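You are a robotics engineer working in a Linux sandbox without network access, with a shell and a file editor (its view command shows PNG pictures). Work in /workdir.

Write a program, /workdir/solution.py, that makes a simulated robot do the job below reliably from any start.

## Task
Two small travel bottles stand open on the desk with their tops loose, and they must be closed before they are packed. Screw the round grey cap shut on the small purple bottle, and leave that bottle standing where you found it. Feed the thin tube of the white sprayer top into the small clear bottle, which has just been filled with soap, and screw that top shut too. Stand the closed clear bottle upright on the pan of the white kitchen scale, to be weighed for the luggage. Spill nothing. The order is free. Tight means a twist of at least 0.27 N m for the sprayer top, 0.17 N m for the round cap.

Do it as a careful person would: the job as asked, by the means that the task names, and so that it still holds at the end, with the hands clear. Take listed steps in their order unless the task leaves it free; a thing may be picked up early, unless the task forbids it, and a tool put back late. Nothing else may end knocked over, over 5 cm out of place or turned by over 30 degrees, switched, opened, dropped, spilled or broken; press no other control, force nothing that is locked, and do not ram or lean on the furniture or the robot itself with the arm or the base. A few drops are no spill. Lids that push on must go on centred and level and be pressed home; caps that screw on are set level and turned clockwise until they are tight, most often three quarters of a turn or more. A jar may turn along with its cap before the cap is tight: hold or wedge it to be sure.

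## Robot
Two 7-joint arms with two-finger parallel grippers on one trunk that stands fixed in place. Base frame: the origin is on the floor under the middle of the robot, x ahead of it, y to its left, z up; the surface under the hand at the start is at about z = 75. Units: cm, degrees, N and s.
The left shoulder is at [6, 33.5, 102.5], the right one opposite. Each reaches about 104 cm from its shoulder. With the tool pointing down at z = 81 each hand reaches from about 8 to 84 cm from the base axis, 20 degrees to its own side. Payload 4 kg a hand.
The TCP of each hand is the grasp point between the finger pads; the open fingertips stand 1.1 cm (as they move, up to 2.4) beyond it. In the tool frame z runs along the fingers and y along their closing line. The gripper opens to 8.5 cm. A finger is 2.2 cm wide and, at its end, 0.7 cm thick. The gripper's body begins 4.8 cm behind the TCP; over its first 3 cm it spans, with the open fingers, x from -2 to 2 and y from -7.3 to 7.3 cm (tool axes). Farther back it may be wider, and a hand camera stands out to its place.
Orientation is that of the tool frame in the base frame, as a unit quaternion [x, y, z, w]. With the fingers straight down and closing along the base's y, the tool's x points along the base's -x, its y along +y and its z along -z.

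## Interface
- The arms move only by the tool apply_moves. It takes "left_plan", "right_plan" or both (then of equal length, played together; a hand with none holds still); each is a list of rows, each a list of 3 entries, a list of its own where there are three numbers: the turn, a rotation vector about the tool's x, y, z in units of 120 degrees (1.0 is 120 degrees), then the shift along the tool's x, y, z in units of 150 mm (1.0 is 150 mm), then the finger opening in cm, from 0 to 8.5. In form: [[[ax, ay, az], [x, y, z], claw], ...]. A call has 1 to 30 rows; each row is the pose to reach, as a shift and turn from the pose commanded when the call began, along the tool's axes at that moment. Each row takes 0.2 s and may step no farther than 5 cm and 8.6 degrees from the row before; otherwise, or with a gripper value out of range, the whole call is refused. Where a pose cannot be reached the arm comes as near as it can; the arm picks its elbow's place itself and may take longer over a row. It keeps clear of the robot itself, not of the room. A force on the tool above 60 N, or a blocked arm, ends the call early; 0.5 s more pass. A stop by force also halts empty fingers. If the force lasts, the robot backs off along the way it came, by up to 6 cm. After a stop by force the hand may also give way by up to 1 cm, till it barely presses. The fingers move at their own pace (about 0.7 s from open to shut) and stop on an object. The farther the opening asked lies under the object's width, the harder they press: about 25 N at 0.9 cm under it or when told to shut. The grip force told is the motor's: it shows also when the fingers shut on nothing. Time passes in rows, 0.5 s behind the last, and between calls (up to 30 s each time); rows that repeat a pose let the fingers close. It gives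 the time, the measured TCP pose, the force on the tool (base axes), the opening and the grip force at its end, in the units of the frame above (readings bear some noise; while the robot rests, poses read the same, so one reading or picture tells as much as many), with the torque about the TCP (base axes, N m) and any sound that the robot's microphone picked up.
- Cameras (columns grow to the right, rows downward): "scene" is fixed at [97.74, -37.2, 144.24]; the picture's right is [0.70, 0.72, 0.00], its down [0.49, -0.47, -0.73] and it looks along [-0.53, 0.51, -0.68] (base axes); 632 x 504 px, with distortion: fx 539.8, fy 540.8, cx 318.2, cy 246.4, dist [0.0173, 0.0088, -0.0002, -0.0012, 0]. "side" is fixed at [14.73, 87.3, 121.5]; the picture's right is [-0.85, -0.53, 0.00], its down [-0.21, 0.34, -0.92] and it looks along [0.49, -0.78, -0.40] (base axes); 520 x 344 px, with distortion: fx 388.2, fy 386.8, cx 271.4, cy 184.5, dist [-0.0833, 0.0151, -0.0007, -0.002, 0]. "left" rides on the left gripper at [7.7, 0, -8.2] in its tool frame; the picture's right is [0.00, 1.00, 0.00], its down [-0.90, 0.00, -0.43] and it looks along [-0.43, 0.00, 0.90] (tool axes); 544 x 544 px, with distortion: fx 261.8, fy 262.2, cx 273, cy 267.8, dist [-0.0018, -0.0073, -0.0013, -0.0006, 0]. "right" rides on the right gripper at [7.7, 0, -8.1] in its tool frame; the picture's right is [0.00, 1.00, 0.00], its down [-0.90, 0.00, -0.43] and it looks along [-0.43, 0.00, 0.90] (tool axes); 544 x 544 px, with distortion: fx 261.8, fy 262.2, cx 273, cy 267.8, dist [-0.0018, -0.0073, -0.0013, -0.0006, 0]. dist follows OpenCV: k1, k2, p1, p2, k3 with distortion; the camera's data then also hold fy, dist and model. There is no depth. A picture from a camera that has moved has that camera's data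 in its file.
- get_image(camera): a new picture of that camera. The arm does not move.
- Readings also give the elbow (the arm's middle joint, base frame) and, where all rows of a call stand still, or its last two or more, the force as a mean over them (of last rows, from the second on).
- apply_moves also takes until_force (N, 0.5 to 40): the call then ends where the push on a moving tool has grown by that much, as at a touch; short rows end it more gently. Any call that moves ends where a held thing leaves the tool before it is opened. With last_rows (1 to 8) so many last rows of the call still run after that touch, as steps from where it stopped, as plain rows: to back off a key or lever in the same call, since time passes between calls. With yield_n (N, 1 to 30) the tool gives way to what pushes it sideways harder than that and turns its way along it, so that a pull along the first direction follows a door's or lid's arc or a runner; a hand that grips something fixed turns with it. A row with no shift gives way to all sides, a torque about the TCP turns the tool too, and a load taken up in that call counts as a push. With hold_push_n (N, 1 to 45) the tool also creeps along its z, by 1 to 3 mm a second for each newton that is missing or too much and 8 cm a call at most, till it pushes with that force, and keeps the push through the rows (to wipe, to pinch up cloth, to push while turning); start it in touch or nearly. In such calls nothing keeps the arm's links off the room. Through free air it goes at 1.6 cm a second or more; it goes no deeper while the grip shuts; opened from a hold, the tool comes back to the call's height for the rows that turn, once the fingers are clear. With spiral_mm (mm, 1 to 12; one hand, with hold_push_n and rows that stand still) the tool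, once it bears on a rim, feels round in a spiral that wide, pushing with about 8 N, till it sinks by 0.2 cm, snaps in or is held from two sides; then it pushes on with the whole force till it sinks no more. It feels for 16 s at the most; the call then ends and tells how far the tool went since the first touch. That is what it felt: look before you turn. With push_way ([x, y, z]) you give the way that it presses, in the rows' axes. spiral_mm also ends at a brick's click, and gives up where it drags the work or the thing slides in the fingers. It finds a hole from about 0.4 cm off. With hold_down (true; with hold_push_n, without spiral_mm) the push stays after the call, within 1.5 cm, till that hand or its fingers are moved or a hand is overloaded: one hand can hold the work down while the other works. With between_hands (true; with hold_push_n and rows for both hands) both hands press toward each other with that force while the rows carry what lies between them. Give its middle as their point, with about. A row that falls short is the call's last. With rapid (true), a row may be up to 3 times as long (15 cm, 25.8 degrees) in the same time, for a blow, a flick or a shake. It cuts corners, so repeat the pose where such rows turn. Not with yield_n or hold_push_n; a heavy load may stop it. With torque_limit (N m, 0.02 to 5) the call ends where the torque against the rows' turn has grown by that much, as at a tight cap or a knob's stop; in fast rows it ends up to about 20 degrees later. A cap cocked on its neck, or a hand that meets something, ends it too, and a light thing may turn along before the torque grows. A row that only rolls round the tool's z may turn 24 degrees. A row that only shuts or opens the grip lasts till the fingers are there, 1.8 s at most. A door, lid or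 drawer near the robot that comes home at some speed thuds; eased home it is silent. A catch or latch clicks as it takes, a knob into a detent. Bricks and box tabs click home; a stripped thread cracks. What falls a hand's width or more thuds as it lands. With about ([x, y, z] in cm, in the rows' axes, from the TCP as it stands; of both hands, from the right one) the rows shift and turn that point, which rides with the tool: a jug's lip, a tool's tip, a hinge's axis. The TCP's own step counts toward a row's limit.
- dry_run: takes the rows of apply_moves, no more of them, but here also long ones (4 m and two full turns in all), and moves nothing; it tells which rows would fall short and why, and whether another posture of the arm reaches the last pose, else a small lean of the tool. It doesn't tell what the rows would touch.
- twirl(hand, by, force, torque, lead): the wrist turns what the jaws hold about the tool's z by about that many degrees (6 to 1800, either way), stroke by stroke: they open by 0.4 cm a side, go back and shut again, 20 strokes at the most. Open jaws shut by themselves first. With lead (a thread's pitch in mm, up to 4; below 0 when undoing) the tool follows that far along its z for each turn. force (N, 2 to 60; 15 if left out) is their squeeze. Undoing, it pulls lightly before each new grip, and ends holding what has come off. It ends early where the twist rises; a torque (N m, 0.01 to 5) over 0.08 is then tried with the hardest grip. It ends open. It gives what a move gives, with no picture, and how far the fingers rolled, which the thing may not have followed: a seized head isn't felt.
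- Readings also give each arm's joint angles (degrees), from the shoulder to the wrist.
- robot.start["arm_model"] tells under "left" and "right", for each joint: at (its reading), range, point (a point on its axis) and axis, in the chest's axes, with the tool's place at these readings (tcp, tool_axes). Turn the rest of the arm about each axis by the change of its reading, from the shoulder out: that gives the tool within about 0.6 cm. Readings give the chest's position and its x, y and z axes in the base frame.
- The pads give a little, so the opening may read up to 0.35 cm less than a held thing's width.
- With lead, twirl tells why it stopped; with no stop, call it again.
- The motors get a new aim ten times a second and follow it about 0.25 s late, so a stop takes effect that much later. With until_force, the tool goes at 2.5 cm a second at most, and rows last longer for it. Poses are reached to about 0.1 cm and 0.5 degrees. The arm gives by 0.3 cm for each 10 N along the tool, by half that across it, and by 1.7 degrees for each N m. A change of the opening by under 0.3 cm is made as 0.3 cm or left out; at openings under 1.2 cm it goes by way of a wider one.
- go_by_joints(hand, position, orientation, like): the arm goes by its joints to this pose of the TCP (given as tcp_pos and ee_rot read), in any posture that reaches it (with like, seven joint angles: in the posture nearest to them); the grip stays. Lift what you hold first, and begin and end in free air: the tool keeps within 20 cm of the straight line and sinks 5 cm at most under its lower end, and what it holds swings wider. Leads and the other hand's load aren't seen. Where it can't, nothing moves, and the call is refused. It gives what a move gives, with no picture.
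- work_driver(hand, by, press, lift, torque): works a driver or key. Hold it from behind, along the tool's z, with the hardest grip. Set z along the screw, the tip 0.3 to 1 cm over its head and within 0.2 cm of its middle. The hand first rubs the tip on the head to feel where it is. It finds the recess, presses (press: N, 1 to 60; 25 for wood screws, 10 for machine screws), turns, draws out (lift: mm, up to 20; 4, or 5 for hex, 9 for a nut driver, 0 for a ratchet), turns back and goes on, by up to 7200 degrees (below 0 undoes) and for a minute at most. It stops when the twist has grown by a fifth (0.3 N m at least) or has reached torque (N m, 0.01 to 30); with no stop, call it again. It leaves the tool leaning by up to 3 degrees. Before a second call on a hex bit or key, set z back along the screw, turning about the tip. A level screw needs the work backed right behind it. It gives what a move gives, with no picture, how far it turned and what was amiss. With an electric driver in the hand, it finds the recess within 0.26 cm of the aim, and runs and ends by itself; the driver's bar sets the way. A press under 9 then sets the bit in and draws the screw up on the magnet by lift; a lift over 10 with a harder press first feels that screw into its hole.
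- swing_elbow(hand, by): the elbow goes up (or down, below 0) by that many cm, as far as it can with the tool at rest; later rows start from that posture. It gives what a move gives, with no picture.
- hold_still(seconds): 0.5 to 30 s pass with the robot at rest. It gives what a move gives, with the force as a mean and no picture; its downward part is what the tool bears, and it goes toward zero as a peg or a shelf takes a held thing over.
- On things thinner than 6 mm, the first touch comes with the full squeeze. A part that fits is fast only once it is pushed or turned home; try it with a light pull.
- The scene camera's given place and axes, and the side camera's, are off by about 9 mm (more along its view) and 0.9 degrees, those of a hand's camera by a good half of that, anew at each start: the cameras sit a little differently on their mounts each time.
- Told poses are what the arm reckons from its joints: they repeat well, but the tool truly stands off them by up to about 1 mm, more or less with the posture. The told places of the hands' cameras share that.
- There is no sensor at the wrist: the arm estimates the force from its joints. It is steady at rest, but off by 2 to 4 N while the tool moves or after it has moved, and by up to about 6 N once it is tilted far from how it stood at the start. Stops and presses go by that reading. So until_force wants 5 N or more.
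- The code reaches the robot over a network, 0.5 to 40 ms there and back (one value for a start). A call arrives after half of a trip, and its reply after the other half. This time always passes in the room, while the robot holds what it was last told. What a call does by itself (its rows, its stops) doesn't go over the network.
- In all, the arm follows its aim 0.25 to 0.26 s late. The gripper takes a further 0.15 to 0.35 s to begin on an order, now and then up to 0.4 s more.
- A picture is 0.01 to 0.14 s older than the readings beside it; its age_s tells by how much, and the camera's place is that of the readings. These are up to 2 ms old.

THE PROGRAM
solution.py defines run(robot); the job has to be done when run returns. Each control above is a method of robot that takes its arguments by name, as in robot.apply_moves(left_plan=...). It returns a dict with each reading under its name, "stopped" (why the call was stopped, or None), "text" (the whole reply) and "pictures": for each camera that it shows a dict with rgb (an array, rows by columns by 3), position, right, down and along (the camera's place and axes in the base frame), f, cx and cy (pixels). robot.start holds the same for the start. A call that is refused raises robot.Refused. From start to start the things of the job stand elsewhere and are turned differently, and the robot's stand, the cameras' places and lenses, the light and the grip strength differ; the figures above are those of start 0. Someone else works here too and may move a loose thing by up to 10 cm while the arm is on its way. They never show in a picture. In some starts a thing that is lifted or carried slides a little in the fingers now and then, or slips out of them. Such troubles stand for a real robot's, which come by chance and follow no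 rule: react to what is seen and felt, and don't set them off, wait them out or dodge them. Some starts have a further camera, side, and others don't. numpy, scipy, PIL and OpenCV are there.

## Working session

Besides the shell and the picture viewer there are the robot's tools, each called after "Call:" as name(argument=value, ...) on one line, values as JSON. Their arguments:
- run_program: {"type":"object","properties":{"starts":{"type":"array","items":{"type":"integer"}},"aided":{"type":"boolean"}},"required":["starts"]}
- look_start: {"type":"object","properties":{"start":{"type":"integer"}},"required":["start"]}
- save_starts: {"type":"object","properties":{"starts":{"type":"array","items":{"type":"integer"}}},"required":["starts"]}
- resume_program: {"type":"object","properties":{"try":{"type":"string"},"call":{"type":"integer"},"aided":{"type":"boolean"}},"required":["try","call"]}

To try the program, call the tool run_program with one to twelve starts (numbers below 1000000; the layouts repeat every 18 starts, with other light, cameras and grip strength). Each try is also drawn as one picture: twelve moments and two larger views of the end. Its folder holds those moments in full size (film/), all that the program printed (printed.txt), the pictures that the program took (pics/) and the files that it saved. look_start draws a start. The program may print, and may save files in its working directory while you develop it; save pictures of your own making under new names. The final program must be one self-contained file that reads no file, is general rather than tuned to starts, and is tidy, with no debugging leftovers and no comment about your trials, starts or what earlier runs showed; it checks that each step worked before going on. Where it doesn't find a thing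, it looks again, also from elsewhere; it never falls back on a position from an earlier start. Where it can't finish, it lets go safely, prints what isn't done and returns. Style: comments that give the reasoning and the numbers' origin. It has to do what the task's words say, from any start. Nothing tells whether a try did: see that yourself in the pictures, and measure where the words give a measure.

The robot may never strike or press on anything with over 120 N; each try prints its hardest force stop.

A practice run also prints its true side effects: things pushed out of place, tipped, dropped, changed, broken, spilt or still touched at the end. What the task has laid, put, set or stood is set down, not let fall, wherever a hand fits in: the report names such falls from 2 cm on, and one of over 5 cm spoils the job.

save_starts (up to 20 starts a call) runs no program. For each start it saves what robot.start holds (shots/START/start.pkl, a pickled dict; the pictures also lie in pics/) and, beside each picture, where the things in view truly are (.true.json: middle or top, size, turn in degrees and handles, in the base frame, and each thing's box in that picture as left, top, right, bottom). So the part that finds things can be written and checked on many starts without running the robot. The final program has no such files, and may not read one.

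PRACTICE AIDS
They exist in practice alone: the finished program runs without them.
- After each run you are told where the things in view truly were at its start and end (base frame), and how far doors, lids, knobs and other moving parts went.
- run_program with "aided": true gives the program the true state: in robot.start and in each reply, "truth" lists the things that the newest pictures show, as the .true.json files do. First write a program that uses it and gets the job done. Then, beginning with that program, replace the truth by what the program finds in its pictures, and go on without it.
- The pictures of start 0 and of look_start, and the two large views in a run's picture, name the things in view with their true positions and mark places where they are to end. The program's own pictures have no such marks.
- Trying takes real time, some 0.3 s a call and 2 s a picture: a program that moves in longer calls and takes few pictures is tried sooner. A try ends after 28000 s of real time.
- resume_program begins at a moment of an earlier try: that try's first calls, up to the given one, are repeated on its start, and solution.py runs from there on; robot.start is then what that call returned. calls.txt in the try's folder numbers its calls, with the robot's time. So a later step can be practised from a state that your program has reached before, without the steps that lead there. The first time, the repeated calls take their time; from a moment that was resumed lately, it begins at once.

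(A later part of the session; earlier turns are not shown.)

View /workdir/dev/o1.png

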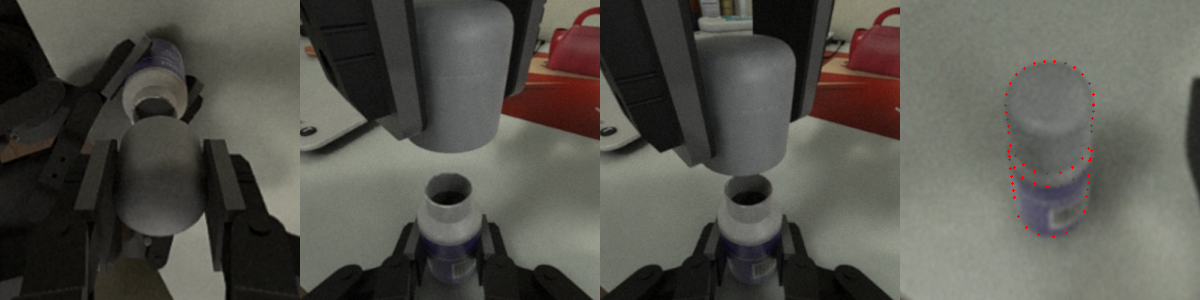

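Call:
run_program(starts=[181,9004,53012,123457,500009,745013])

```text
start 181: the program ran to its end; ended at 432 s after 172 calls; force stops 0; side effects: none; picture: runs/051_start181/film.png
truly, at the start (base frame, cm): cooling lotion bottle middle [68.8, 9.7, 78.7], turned 44.0 degrees; travel spray bottle middle [86.1, -8.6, 78.9], turned -11.0 degrees; kitchen scale pan top [64.8, 36.8, 76.8], turned -90.0 degrees; round cap middle [57.0, -7.0, 76.5], turned -90.0 degrees; kitchen scale tare button middle [54.4, 31.3, 76.9], slid to -0.0 (shut 0.0, open 0.2); kitchen scale middle [63.0, 36.8, 75.9], turned -90.0 degrees; clear sprayer hood middle [71.5, -2.1, 76.1], turned -24.0 degrees; sprayer button middle [71.5, -2.2, 76.1], slid to -0.0 (shut 0.0, open 0.4)
truly, at the end (base frame, cm): cooling lotion bottle middle [68.7, 9.6, 78.7], turned 40.0 degrees; travel spray bottle middle [64.5, 37.1, 80.7], turned -36.0 degrees; kitchen scale pan top [64.8, 36.8, 76.8], turned -90.0 degrees; clear sprayer hood middle [64.5, 37.1, 86.1], turned -83.0 degrees; sprayer button middle [64.5, 37.1, 86.3], slid to -0.0 (shut 0.0, open 0.4); sprayer top middle [64.5, 37.1, 81.6], turned -83.0 degrees; kitchen scale tare button middle [54.4, 31.3, 76.9], slid to -0.0 (shut 0.0, open 0.2); kitchen scale middle [63.0, 36.8, 75.9], turned -90.0 degrees; round cap middle [68.7, 9.6, 82.9], turned 8.0 degrees; crumpled tissue middle [87.2, 31.9, 75.7], its own corners [[80.5, 33.2, 76.0], [85.8, 25.4, 75.8], [93.8, 29.9, 75.6], [90.3, 38.6, 75.5]], 74% lying open; tissue middle [85.8, 52.9, 75.4], its own corners [[81.0, 62.9, 75.0], [77.9, 44.3, 75.4], [83.8, 51.2, 76.1], [94.7, 60.4, 75.1]], 85% lying open; hair tie middle [93.5, 41.5, 75.2]
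truly, parts that move: kitchen scale tare button slides from 0 (shut) to 2 (open) mm: -0 at the start, -0 to -0 on the way, -0 at the end; sprayer button slides from 0 (shut) to 4 (open) mm: -0 at the start, -0 to -0 on the way, -0 at the end; right desk drawer slides from 0 (shut) to 350 (open) mm: 0 at the start, 0 to 0 on the way, 0 at the end; hand soap pump slides from 0 (shut) to 13 (open) mm: -0 at the start, -0 to -0 on the way, -0 at the end; laptop lid turns from 0 (shut) to 135 (open) degrees: -0 at the start, -0 to -0 on the way, -0 at the end; lamp neck turns from -25 (shut) to 20 (open) degrees: 0 at the start, 0 to 0 on the way, 0 at the end

start 9004: the program ran to its end; ended at 429 s after 178 calls; force stops 0; side effects: none; picture: runs/051_start9004/film.png
truly, at the start (base frame, cm): cooling lotion bottle middle [36.9, -27.7, 78.7], turned 77.0 degrees; travel spray bottle middle [70.2, -5.6, 78.9], turned 4.0 degrees; kitchen scale pan top [54.8, 1.5, 76.8], turned -90.0 degrees; kitchen scale tare button middle [44.4, -4.0, 76.9], slid to -0.0 (shut 0.0, open 0.2); kitchen scale middle [53.0, 1.5, 75.9], turned -90.0 degrees; round cap middle [47.0, -17.0, 76.5], turned -90.0 degrees; sprayer top middle [64.1, -8.3, 76.6], turned -24.0 degrees; sprayer button middle [61.5, -12.2, 76.1], slid to -0.0 (shut 0.0, open 0.4); clear sprayer hood middle [61.5, -12.1, 76.1], turned -24.0 degrees; right desk drawer middle [54.0, -10.3, 64.9], slid to 0.0 (shut 0.0, open 35.0); crumpled tissue middle [77.2, 21.9, 75.7], its own corners [[70.5, 23.2, 76.0], [75.8, 15.5, 75.8], [83.8, 19.9, 75.6], [80.3, 28.6, 75.5]], 74% lying open
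truly, at the end (base frame, cm): cooling lotion bottle middle [36.8, -27.5, 78.7], turned 64.0 degrees; travel spray bottle middle [54.7, 1.7, 80.7], turned 55.0 degrees; kitchen scale pan top [54.8, 1.5, 76.8], turned -90.0 degrees; kitchen scale tare button middle [44.4, -4.0, 76.9], slid to -0.0 (shut 0.0, open 0.2); clear sprayer hood middle [54.7, 1.7, 86.1], turned -20.0 degrees; sprayer button middle [54.7, 1.7, 86.3], slid to -0.0 (shut 0.0, open 0.4); sprayer top middle [54.7, 1.7, 81.6], turned -20.0 degrees; kitchen scale middle [53.0, 1.5, 75.9], turned -90.0 degrees; round cap middle [36.8, -27.5, 82.9], turned -172.0 degrees; right desk drawer middle [54.0, -10.3, 64.9], slid to 0.0 (shut 0.0, open 35.0)
truly, parts that move: kitchen scale tare button slides from 0 (shut) to 2 (open) mm: -0 at the start, -0 to -0 on the way, -0 at the end; sprayer button slides from 0 (shut) to 4 (open) mm: -0 at the start, -0 to -0 on the way, -0 at the end; right desk drawer slides from 0 (shut) to 350 (open) mm: 0 at the start, 0 to 0 on the way, 0 at the end; left desk drawer slides from 0 (shut) to 350 (open) mm: 0 at the start, 0 to 0 on the way, 0 at the end; laptop lid turns from 0 (shut) to 135 (open) degrees: -0 at the start, -0 to -0 on the way, -0 at the end; hand soap pump slides from 0 (shut) to 13 (open) mm: -0 at the start, -0 to -0 on the way, -0 at the end

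start 53012: the program ran to its end; ended at 422 s after 175 calls; force stops 0; side effects: none; picture: runs/051_start53012/film.png
truly, at the start (base frame, cm): cooling lotion bottle middle [43.4, 3.9, 78.7], turned -97.0 degrees; travel spray bottle middle [76.7, -12.1, 78.9], turned -172.0 degrees; kitchen scale pan top [59.8, 15.9, 76.8], turned -90.0 degrees; kitchen scale tare button middle [49.4, 10.4, 76.9], slid to -0.0 (shut 0.0, open 0.2); kitchen scale middle [58.0, 15.9, 75.9], turned -90.0 degrees; round cap middle [52.0, -7.0, 76.5], turned -90.0 degrees; sprayer top middle [69.1, 1.7, 76.6], turned -24.0 degrees; sprayer button middle [66.5, -2.2, 76.1], slid to -0.0 (shut 0.0, open 0.4); clear sprayer hood middle [66.5, -2.1, 76.1], turned -24.0 degrees
truly, at the end (base frame, cm): cooling lotion bottle middle [43.5, 3.8, 78.7], turned -96.0 degrees; travel spray bottle middle [59.7, 15.7, 80.7], turned -102.0 degrees; kitchen scale pan top [59.8, 15.9, 76.8], turned -90.0 degrees; clear sprayer hood middle [59.7, 15.7, 86.1], turned 46.0 degrees; sprayer button middle [59.7, 15.7, 86.3], slid to -0.0 (shut 0.0, open 0.4); sprayer top middle [59.7, 15.7, 81.6], turned 46.0 degrees; round cap middle [43.5, 3.8, 82.9], turned -119.0 degrees; kitchen scale tare button middle [49.4, 10.4, 76.9], slid to -0.0 (shut 0.0, open 0.2); kitchen scale middle [58.0, 15.9, 75.9], turned -90.0 degrees; right desk drawer middle [59.0, -0.3, 64.9], slid to 0.0 (shut 0.0, open 35.0); crumpled tissue middle [82.2, 31.9, 75.7], its own corners [[75.5, 33.2, 76.0], [80.8, 25.4, 75.8], [88.8, 29.9, 75.6], [85.3, 38.6, 75.5]], 74% lying open
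truly, parts that move: kitchen scale tare button slides from 0 (shut) to 2 (open) mm: -0 at the start, -0 to -0 on the way, -0 at the end; sprayer button slides from 0 (shut) to 4 (open) mm: -0 at the start, -0 to -0 on the way, -0 at the end; right desk drawer slides from 0 (shut) to 350 (open) mm: 0 at the start, 0 to 0 on the way, 0 at the end; hand soap pump slides from 0 (shut) to 13 (open) mm: -0 at the start, -0 to -0 on the way, -0 at the end; laptop lid turns from 0 (shut) to 135 (open) degrees: -0 at the start, -0 to -0 on the way, -0 at the end

start 123457: the program ran to its end; ended at 425 s after 172 calls; force stops 0; side effects: none; picture: runs/051_start123457/film.png
truly, at the start (base frame, cm): cooling lotion bottle middle [66.9, 28.1, 78.7], turned -141.0 degrees; travel spray bottle middle [78.9, -11.2, 78.9], turned -41.0 degrees; kitchen scale pan top [64.8, 40.4, 76.8], turned -90.0 degrees; round cap middle [57.0, -12.0, 76.5], turned -90.0 degrees; clear sprayer hood middle [71.5, -7.1, 76.1], turned -24.0 degrees; sprayer button middle [71.5, -7.2, 76.1], slid to -0.0 (shut 0.0, open 0.4); sprayer top middle [74.1, -3.3, 76.6], turned -24.0 degrees; kitchen scale tare button middle [54.4, 34.9, 76.9], slid to -0.0 (shut 0.0, open 0.2); right desk drawer middle [64.0, -5.3, 64.9], slid to 0.0 (shut 0.0, open 35.0); kitchen scale middle [63.0, 40.4, 75.9], turned -90.0 degrees
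truly, at the end (base frame, cm): cooling lotion bottle middle [66.8, 28.1, 78.7], turned -143.0 degrees; travel spray bottle middle [65.0, 40.4, 80.7], turned -60.0 degrees; kitchen scale pan top [64.8, 40.4, 76.8], turned -90.0 degrees; clear sprayer hood middle [65.0, 40.4, 86.1], turned -67.0 degrees; sprayer button middle [65.0, 40.4, 86.3], slid to -0.0 (shut 0.0, open 0.4); sprayer top middle [65.0, 40.4, 81.6], turned -67.0 degrees; kitchen scale tare button middle [54.4, 34.9, 76.9], slid to -0.0 (shut 0.0, open 0.2); kitchen scale middle [63.0, 40.4, 75.9], turned -90.0 degrees; round cap middle [66.8, 28.1, 82.9], turned 38.0 degrees; left desk drawer middle [64.0, 59.6, 64.9], slid to 0.0 (shut 0.0, open 35.0); tissue middle [85.8, 47.9, 75.4], its own corners [[81.0, 57.9, 75.0], [77.9, 39.3, 75.4], [83.8, 46.2, 76.1], [94.7, 55.4, 75.1]], 85% lying open; crumpled tissue middle [87.2, 26.9, 75.7], its own corners [[80.5, 28.2, 76.0], [85.8, 20.4, 75.8], [93.8, 24.9, 75.6], [90.3, 33.6, 75.5]], 74% lying open; pocket tissue pack middle [81.8, 65.2, 76.1], turned 10.0 degrees; hair tie crimp middle [93.3, 38.0, 75.2], turned 135.0 degrees; hair tie middle [93.5, 36.5, 75.2]
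truly, parts that move: sprayer button slides from 0 (shut) to 4 (open) mm: -0 at the start, -0 to -0 on the way, -0 at the end; kitchen scale tare button slides from 0 (shut) to 2 (open) mm: -0 at the start, -0 to -0 on the way, -0 at the end; right desk drawer slides from 0 (shut) to 350 (open) mm: 0 at the start, 0 to 0 on the way, 0 at the end; left desk drawer slides from 0 (shut) to 350 (open) mm: 0 at the start, 0 to 0 on the way, 0 at the end; hand soap pump slides from 0 (shut) to 13 (open) mm: -0 at the start, -0 to -0 on the way, -0 at the end; laptop lid turns from 0 (shut) to 135 (open) degrees: -0 at the start, -0 to -0 on the way, -0 at the end; lamp neck turns from -25 (shut) to 20 (open) degrees: 0 at the start, 0 to 0 on the way, 0 at the end

start 500009: the program ran to its end; ended at 438 s after 182 calls; force stops 0; side effects: none; picture: runs/051_start500009/film.png
truly, at the start (base frame, cm): cooling lotion bottle middle [44.5, -17.6, 78.7], turned 137.0 degrees; travel spray bottle middle [77.5, -29.3, 78.9], turned 139.0 degrees; kitchen scale pan top [59.8, 5.1, 76.8], turned -90.0 degrees; kitchen scale tare button middle [49.4, -0.4, 76.9], slid to -0.0 (shut 0.0, open 0.2); kitchen scale middle [58.0, 5.1, 75.9], turned -90.0 degrees; round cap middle [52.0, -17.0, 76.5], turned -90.0 degrees; clear sprayer hood middle [66.5, -12.1, 76.1], turned -24.0 degrees; sprayer button middle [66.5, -12.2, 76.1], slid to -0.0 (shut 0.0, open 0.4); sprayer top middle [69.1, -8.3, 76.6], turned -24.0 degrees; hand soap pump middle [92.6, -28.6, 93.7], slid to -0.0 (shut 0.0, open 1.3); right desk drawer middle [59.0, -10.3, 64.9], slid to 0.0 (shut 0.0, open 35.0); hand soap bottle collar middle [93.4, -29.3, 83.6], turned -132.0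 degrees
truly, at the end (base frame, cm): cooling lotion bottle middle [44.7, -17.4, 78.7], turned 134.0 degrees; travel spray bottle middle [59.7, 5.0, 80.7], turned 173.0 degrees; kitchen scale pan top [59.8, 5.1, 76.8], turned -90.0 degrees; kitchen scale tare button middle [49.4, -0.4, 76.9], slid to -0.0 (shut 0.0, open 0.2); clear sprayer hood middle [59.7, 5.0, 86.1], turned 6.0 degrees; sprayer button middle [59.7, 5.0, 86.3], slid to -0.0 (shut 0.0, open 0.4); sprayer top middle [59.7, 5.0, 81.6], turned 6.0 degrees; kitchen scale middle [58.0, 5.1, 75.9], turned -90.0 degrees; round cap middle [44.7, -17.4, 82.9], turned -102.0 degrees; crumpled tissue middle [82.2, 21.9, 75.7], its own corners [[75.5, 23.2, 76.0], [80.8, 15.4, 75.8], [88.8, 19.9, 75.6], [85.3, 28.6, 75.5]], 74% lying open
truly, parts that move: kitchen scale tare button slides from 0 (shut) to 2 (open) mm: -0 at the start, -0 to -0 on the way, -0 at the end; sprayer button slides from 0 (shut) to 4 (open) mm: -0 at the start, -0 to -0 on the way, -0 at the end; hand soap pump slides from 0 (shut) to 13 (open) mm: -0 at the start, -0 to -0 on the way, -0 at the end; right desk drawer slides from 0 (shut) to 350 (open) mm: 0 at the start, 0 to 0 on the way, 0 at the end; left desk drawer slides from 0 (shut) to 350 (open) mm: 0 at the start, 0 to 0 on the way, 0 at the end; laptop lid turns from 0 (shut) to 135 (open) degrees: -0 at the start, -0 to -0 on the way, -0 at the end

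start 745013: the program ran to its end; ended at 458 s after 191 calls; force stops 0; side effects: none; picture: runs/051_start745013/film.png
truly, at the start (base frame, cm): cooling lotion bottle middle [63.2, -29.3, 78.7], turned 14.0 degrees; travel spray bottle middle [80.6, 18.8, 78.9], turned 91.0 degrees; kitchen scale pan top [64.8, 10.1, 76.8], turned -90.0 degrees; kitchen scale tare button middle [54.4, 4.6, 76.9], slid to -0.0 (shut 0.0, open 0.2); kitchen scale middle [63.0, 10.1, 75.9], turned -90.0 degrees; round cap middle [57.0, -7.0, 76.5], turned -90.0 degrees; sprayer top middle [74.1, 1.7, 76.6], turned -24.0 degrees; sprayer button middle [71.5, -2.2, 76.1], slid to -0.0 (shut 0.0, open 0.4); clear sprayer hood middle [71.5, -2.1, 76.1], turned -24.0 degrees; right desk drawer middle [64.0, -0.3, 64.9], slid to 0.0 (shut 0.0, open 35.0)
truly, at the end (base frame, cm): cooling lotion bottle middle [63.1, -29.2, 78.7], turned 3.0 degrees; travel spray bottle middle [65.0, 10.2, 80.7], turned 82.0 degrees; kitchen scale pan top [64.8, 10.1, 76.8], turned -90.0 degrees; kitchen scale tare button middle [54.4, 4.6, 76.9], slid to -0.0 (shut 0.0, open 0.2); clear sprayer hood middle [65.0, 10.2, 86.1], turned -49.0 degrees; sprayer button middle [65.0, 10.2, 86.3], slid to -0.0 (shut 0.0, open 0.4); sprayer top middle [65.0, 10.2, 81.6], turned -49.0 degrees; kitchen scale middle [63.0, 10.1, 75.9], turned -90.0 degrees; round cap middle [63.1, -29.2, 82.9], turned 171.0 degrees; right desk drawer middle [64.0, -0.3, 64.9], slid to 0.0 (shut 0.0, open 35.0)
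truly, parts that move: kitchen scale tare button slides from 0 (shut) to 2 (open) mm: -0 at the start, -0 to -0 on the way, -0 at the end; sprayer button slides from 0 (shut) to 4 (open) mm: -0 at the start, -0 to -0 on the way, -0 at the end; right desk drawer slides from 0 (shut) to 350 (open) mm: 0 at the start, 0 to 0 on the way, 0 at the end; hand soap pump slides from 0 (shut) to 13 (open) mm: -0 at the start, -0 to -0 on the way, -0 at the end; left desk drawer slides from 0 (shut) to 350 (open) mm: 0 at the start, 0 to 0 on the way, 0 at the end; laptop lid turns from 0 (shut) to 135 (open) degrees: -0 at the start, -0 to -0 on the way, -0 at the end
```

```bash
cd /workdir && cmp solution.py dev/final_v7.py && echo same && wc -l solution.py && python -m py_compile solution.py && ls -d runs/051_* && for d in runs/051_*; do echo "== $d"; cat $d/printed.txt; done; ls runs/$(ls runs | grep '^051_' | head -1)
```

```text
same
1983 solution.py
runs/051_start123457
runs/051_start181
runs/051_start500009
runs/051_start53012
runs/051_start745013
runs/051_start9004
== runs/051_start123457
== runs/051_start181
== runs/051_start500009
== runs/051_start53012
== runs/051_start745013
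== runs/051_start9004
calls.txt
film
film.png
pics
printed.txt
solution.py
```

```bash
cd /workdir && grep -nE "open\(|truth|pickle|imwrite|np\.load|\.save\(|start [0-9]|trial|debug" solution.py; ls runs | tail -30
```

```text
667:        trials = seeds[:, None] + steps
668:        scores = score(trials.reshape(-1, seeds.shape[1])).reshape(len(seeds), tries)
669:        seeds = trials[np.arange(len(seeds)), scores.argmax(1)]
046_start170
046_start171
046_start172
047_start173
047_start174
047_start175
047_start177
047_start178
047_start179
048_start152
048_start153
048_start154
048_start271828
048_start31415
048_start606061
049_start163
049_start167
049_start172
050_start180
050_start314159
050_start4201
050_start424243
050_start77780
050_start860002
051_start123457
051_start181
051_start500009
051_start53012
051_start745013
051_start9004
```

View /workdir/runs/051_start745013/film.png

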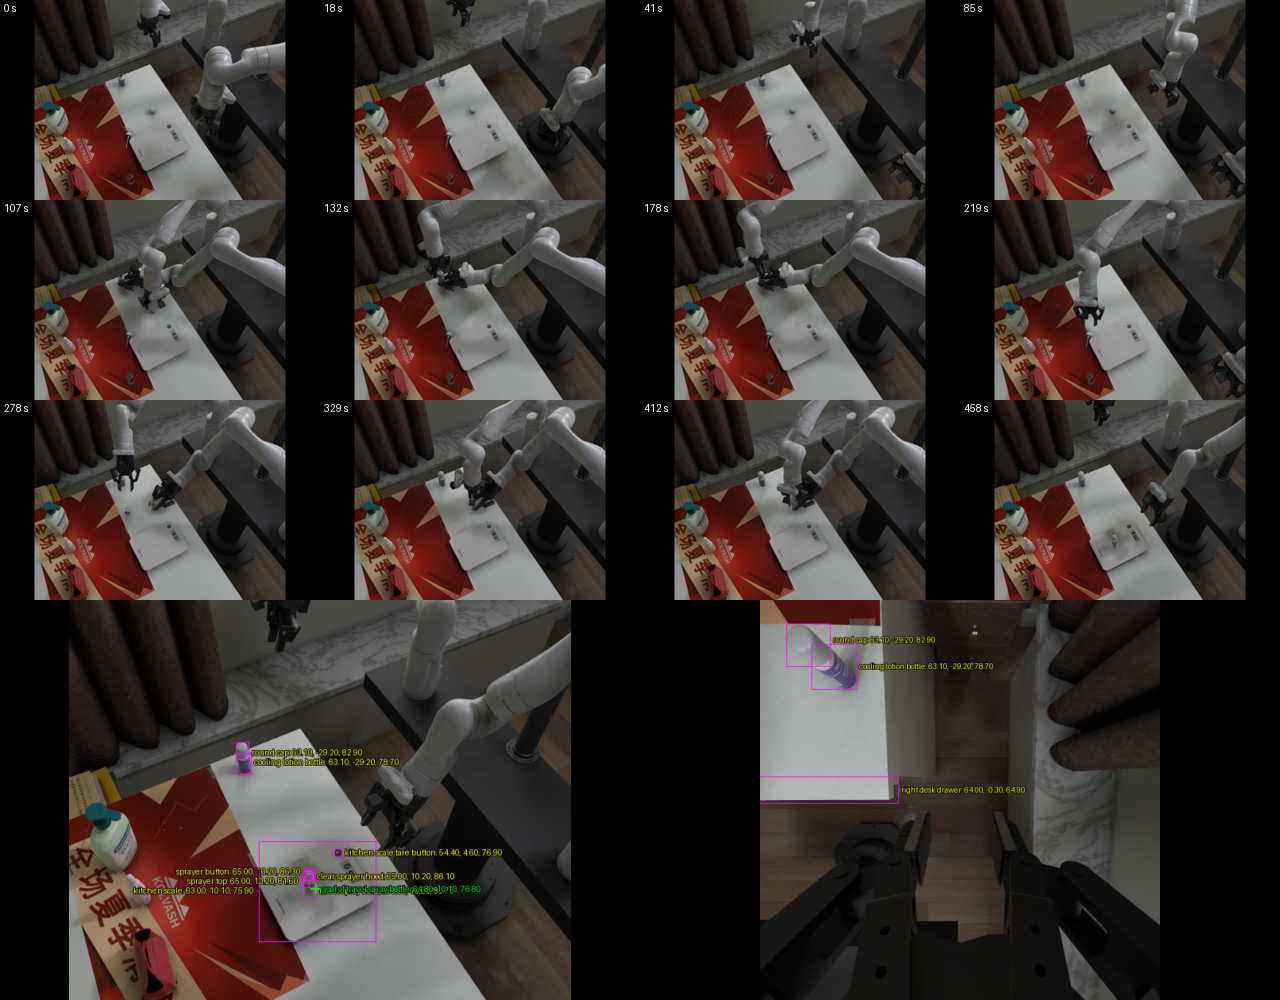

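```bash
cd /workdir && for d in runs/050_* runs/051_*; do cmp -s $d/solution.py solution.py && echo "$d same" || echo "$d differs"; cat $d/printed.txt; done
```

```text
runs/050_start180 same
runs/050_start314159 same
runs/050_start4201 same
Trouble in closing the purple bottle: the purple bottle is not where it was
runs/050_start424243 same
runs/050_start77780 same
runs/050_start860002 same
runs/051_start123457 same
runs/051_start181 same
runs/051_start500009 same
runs/051_start53012 same
runs/051_start745013 same
runs/051_start9004 same
```

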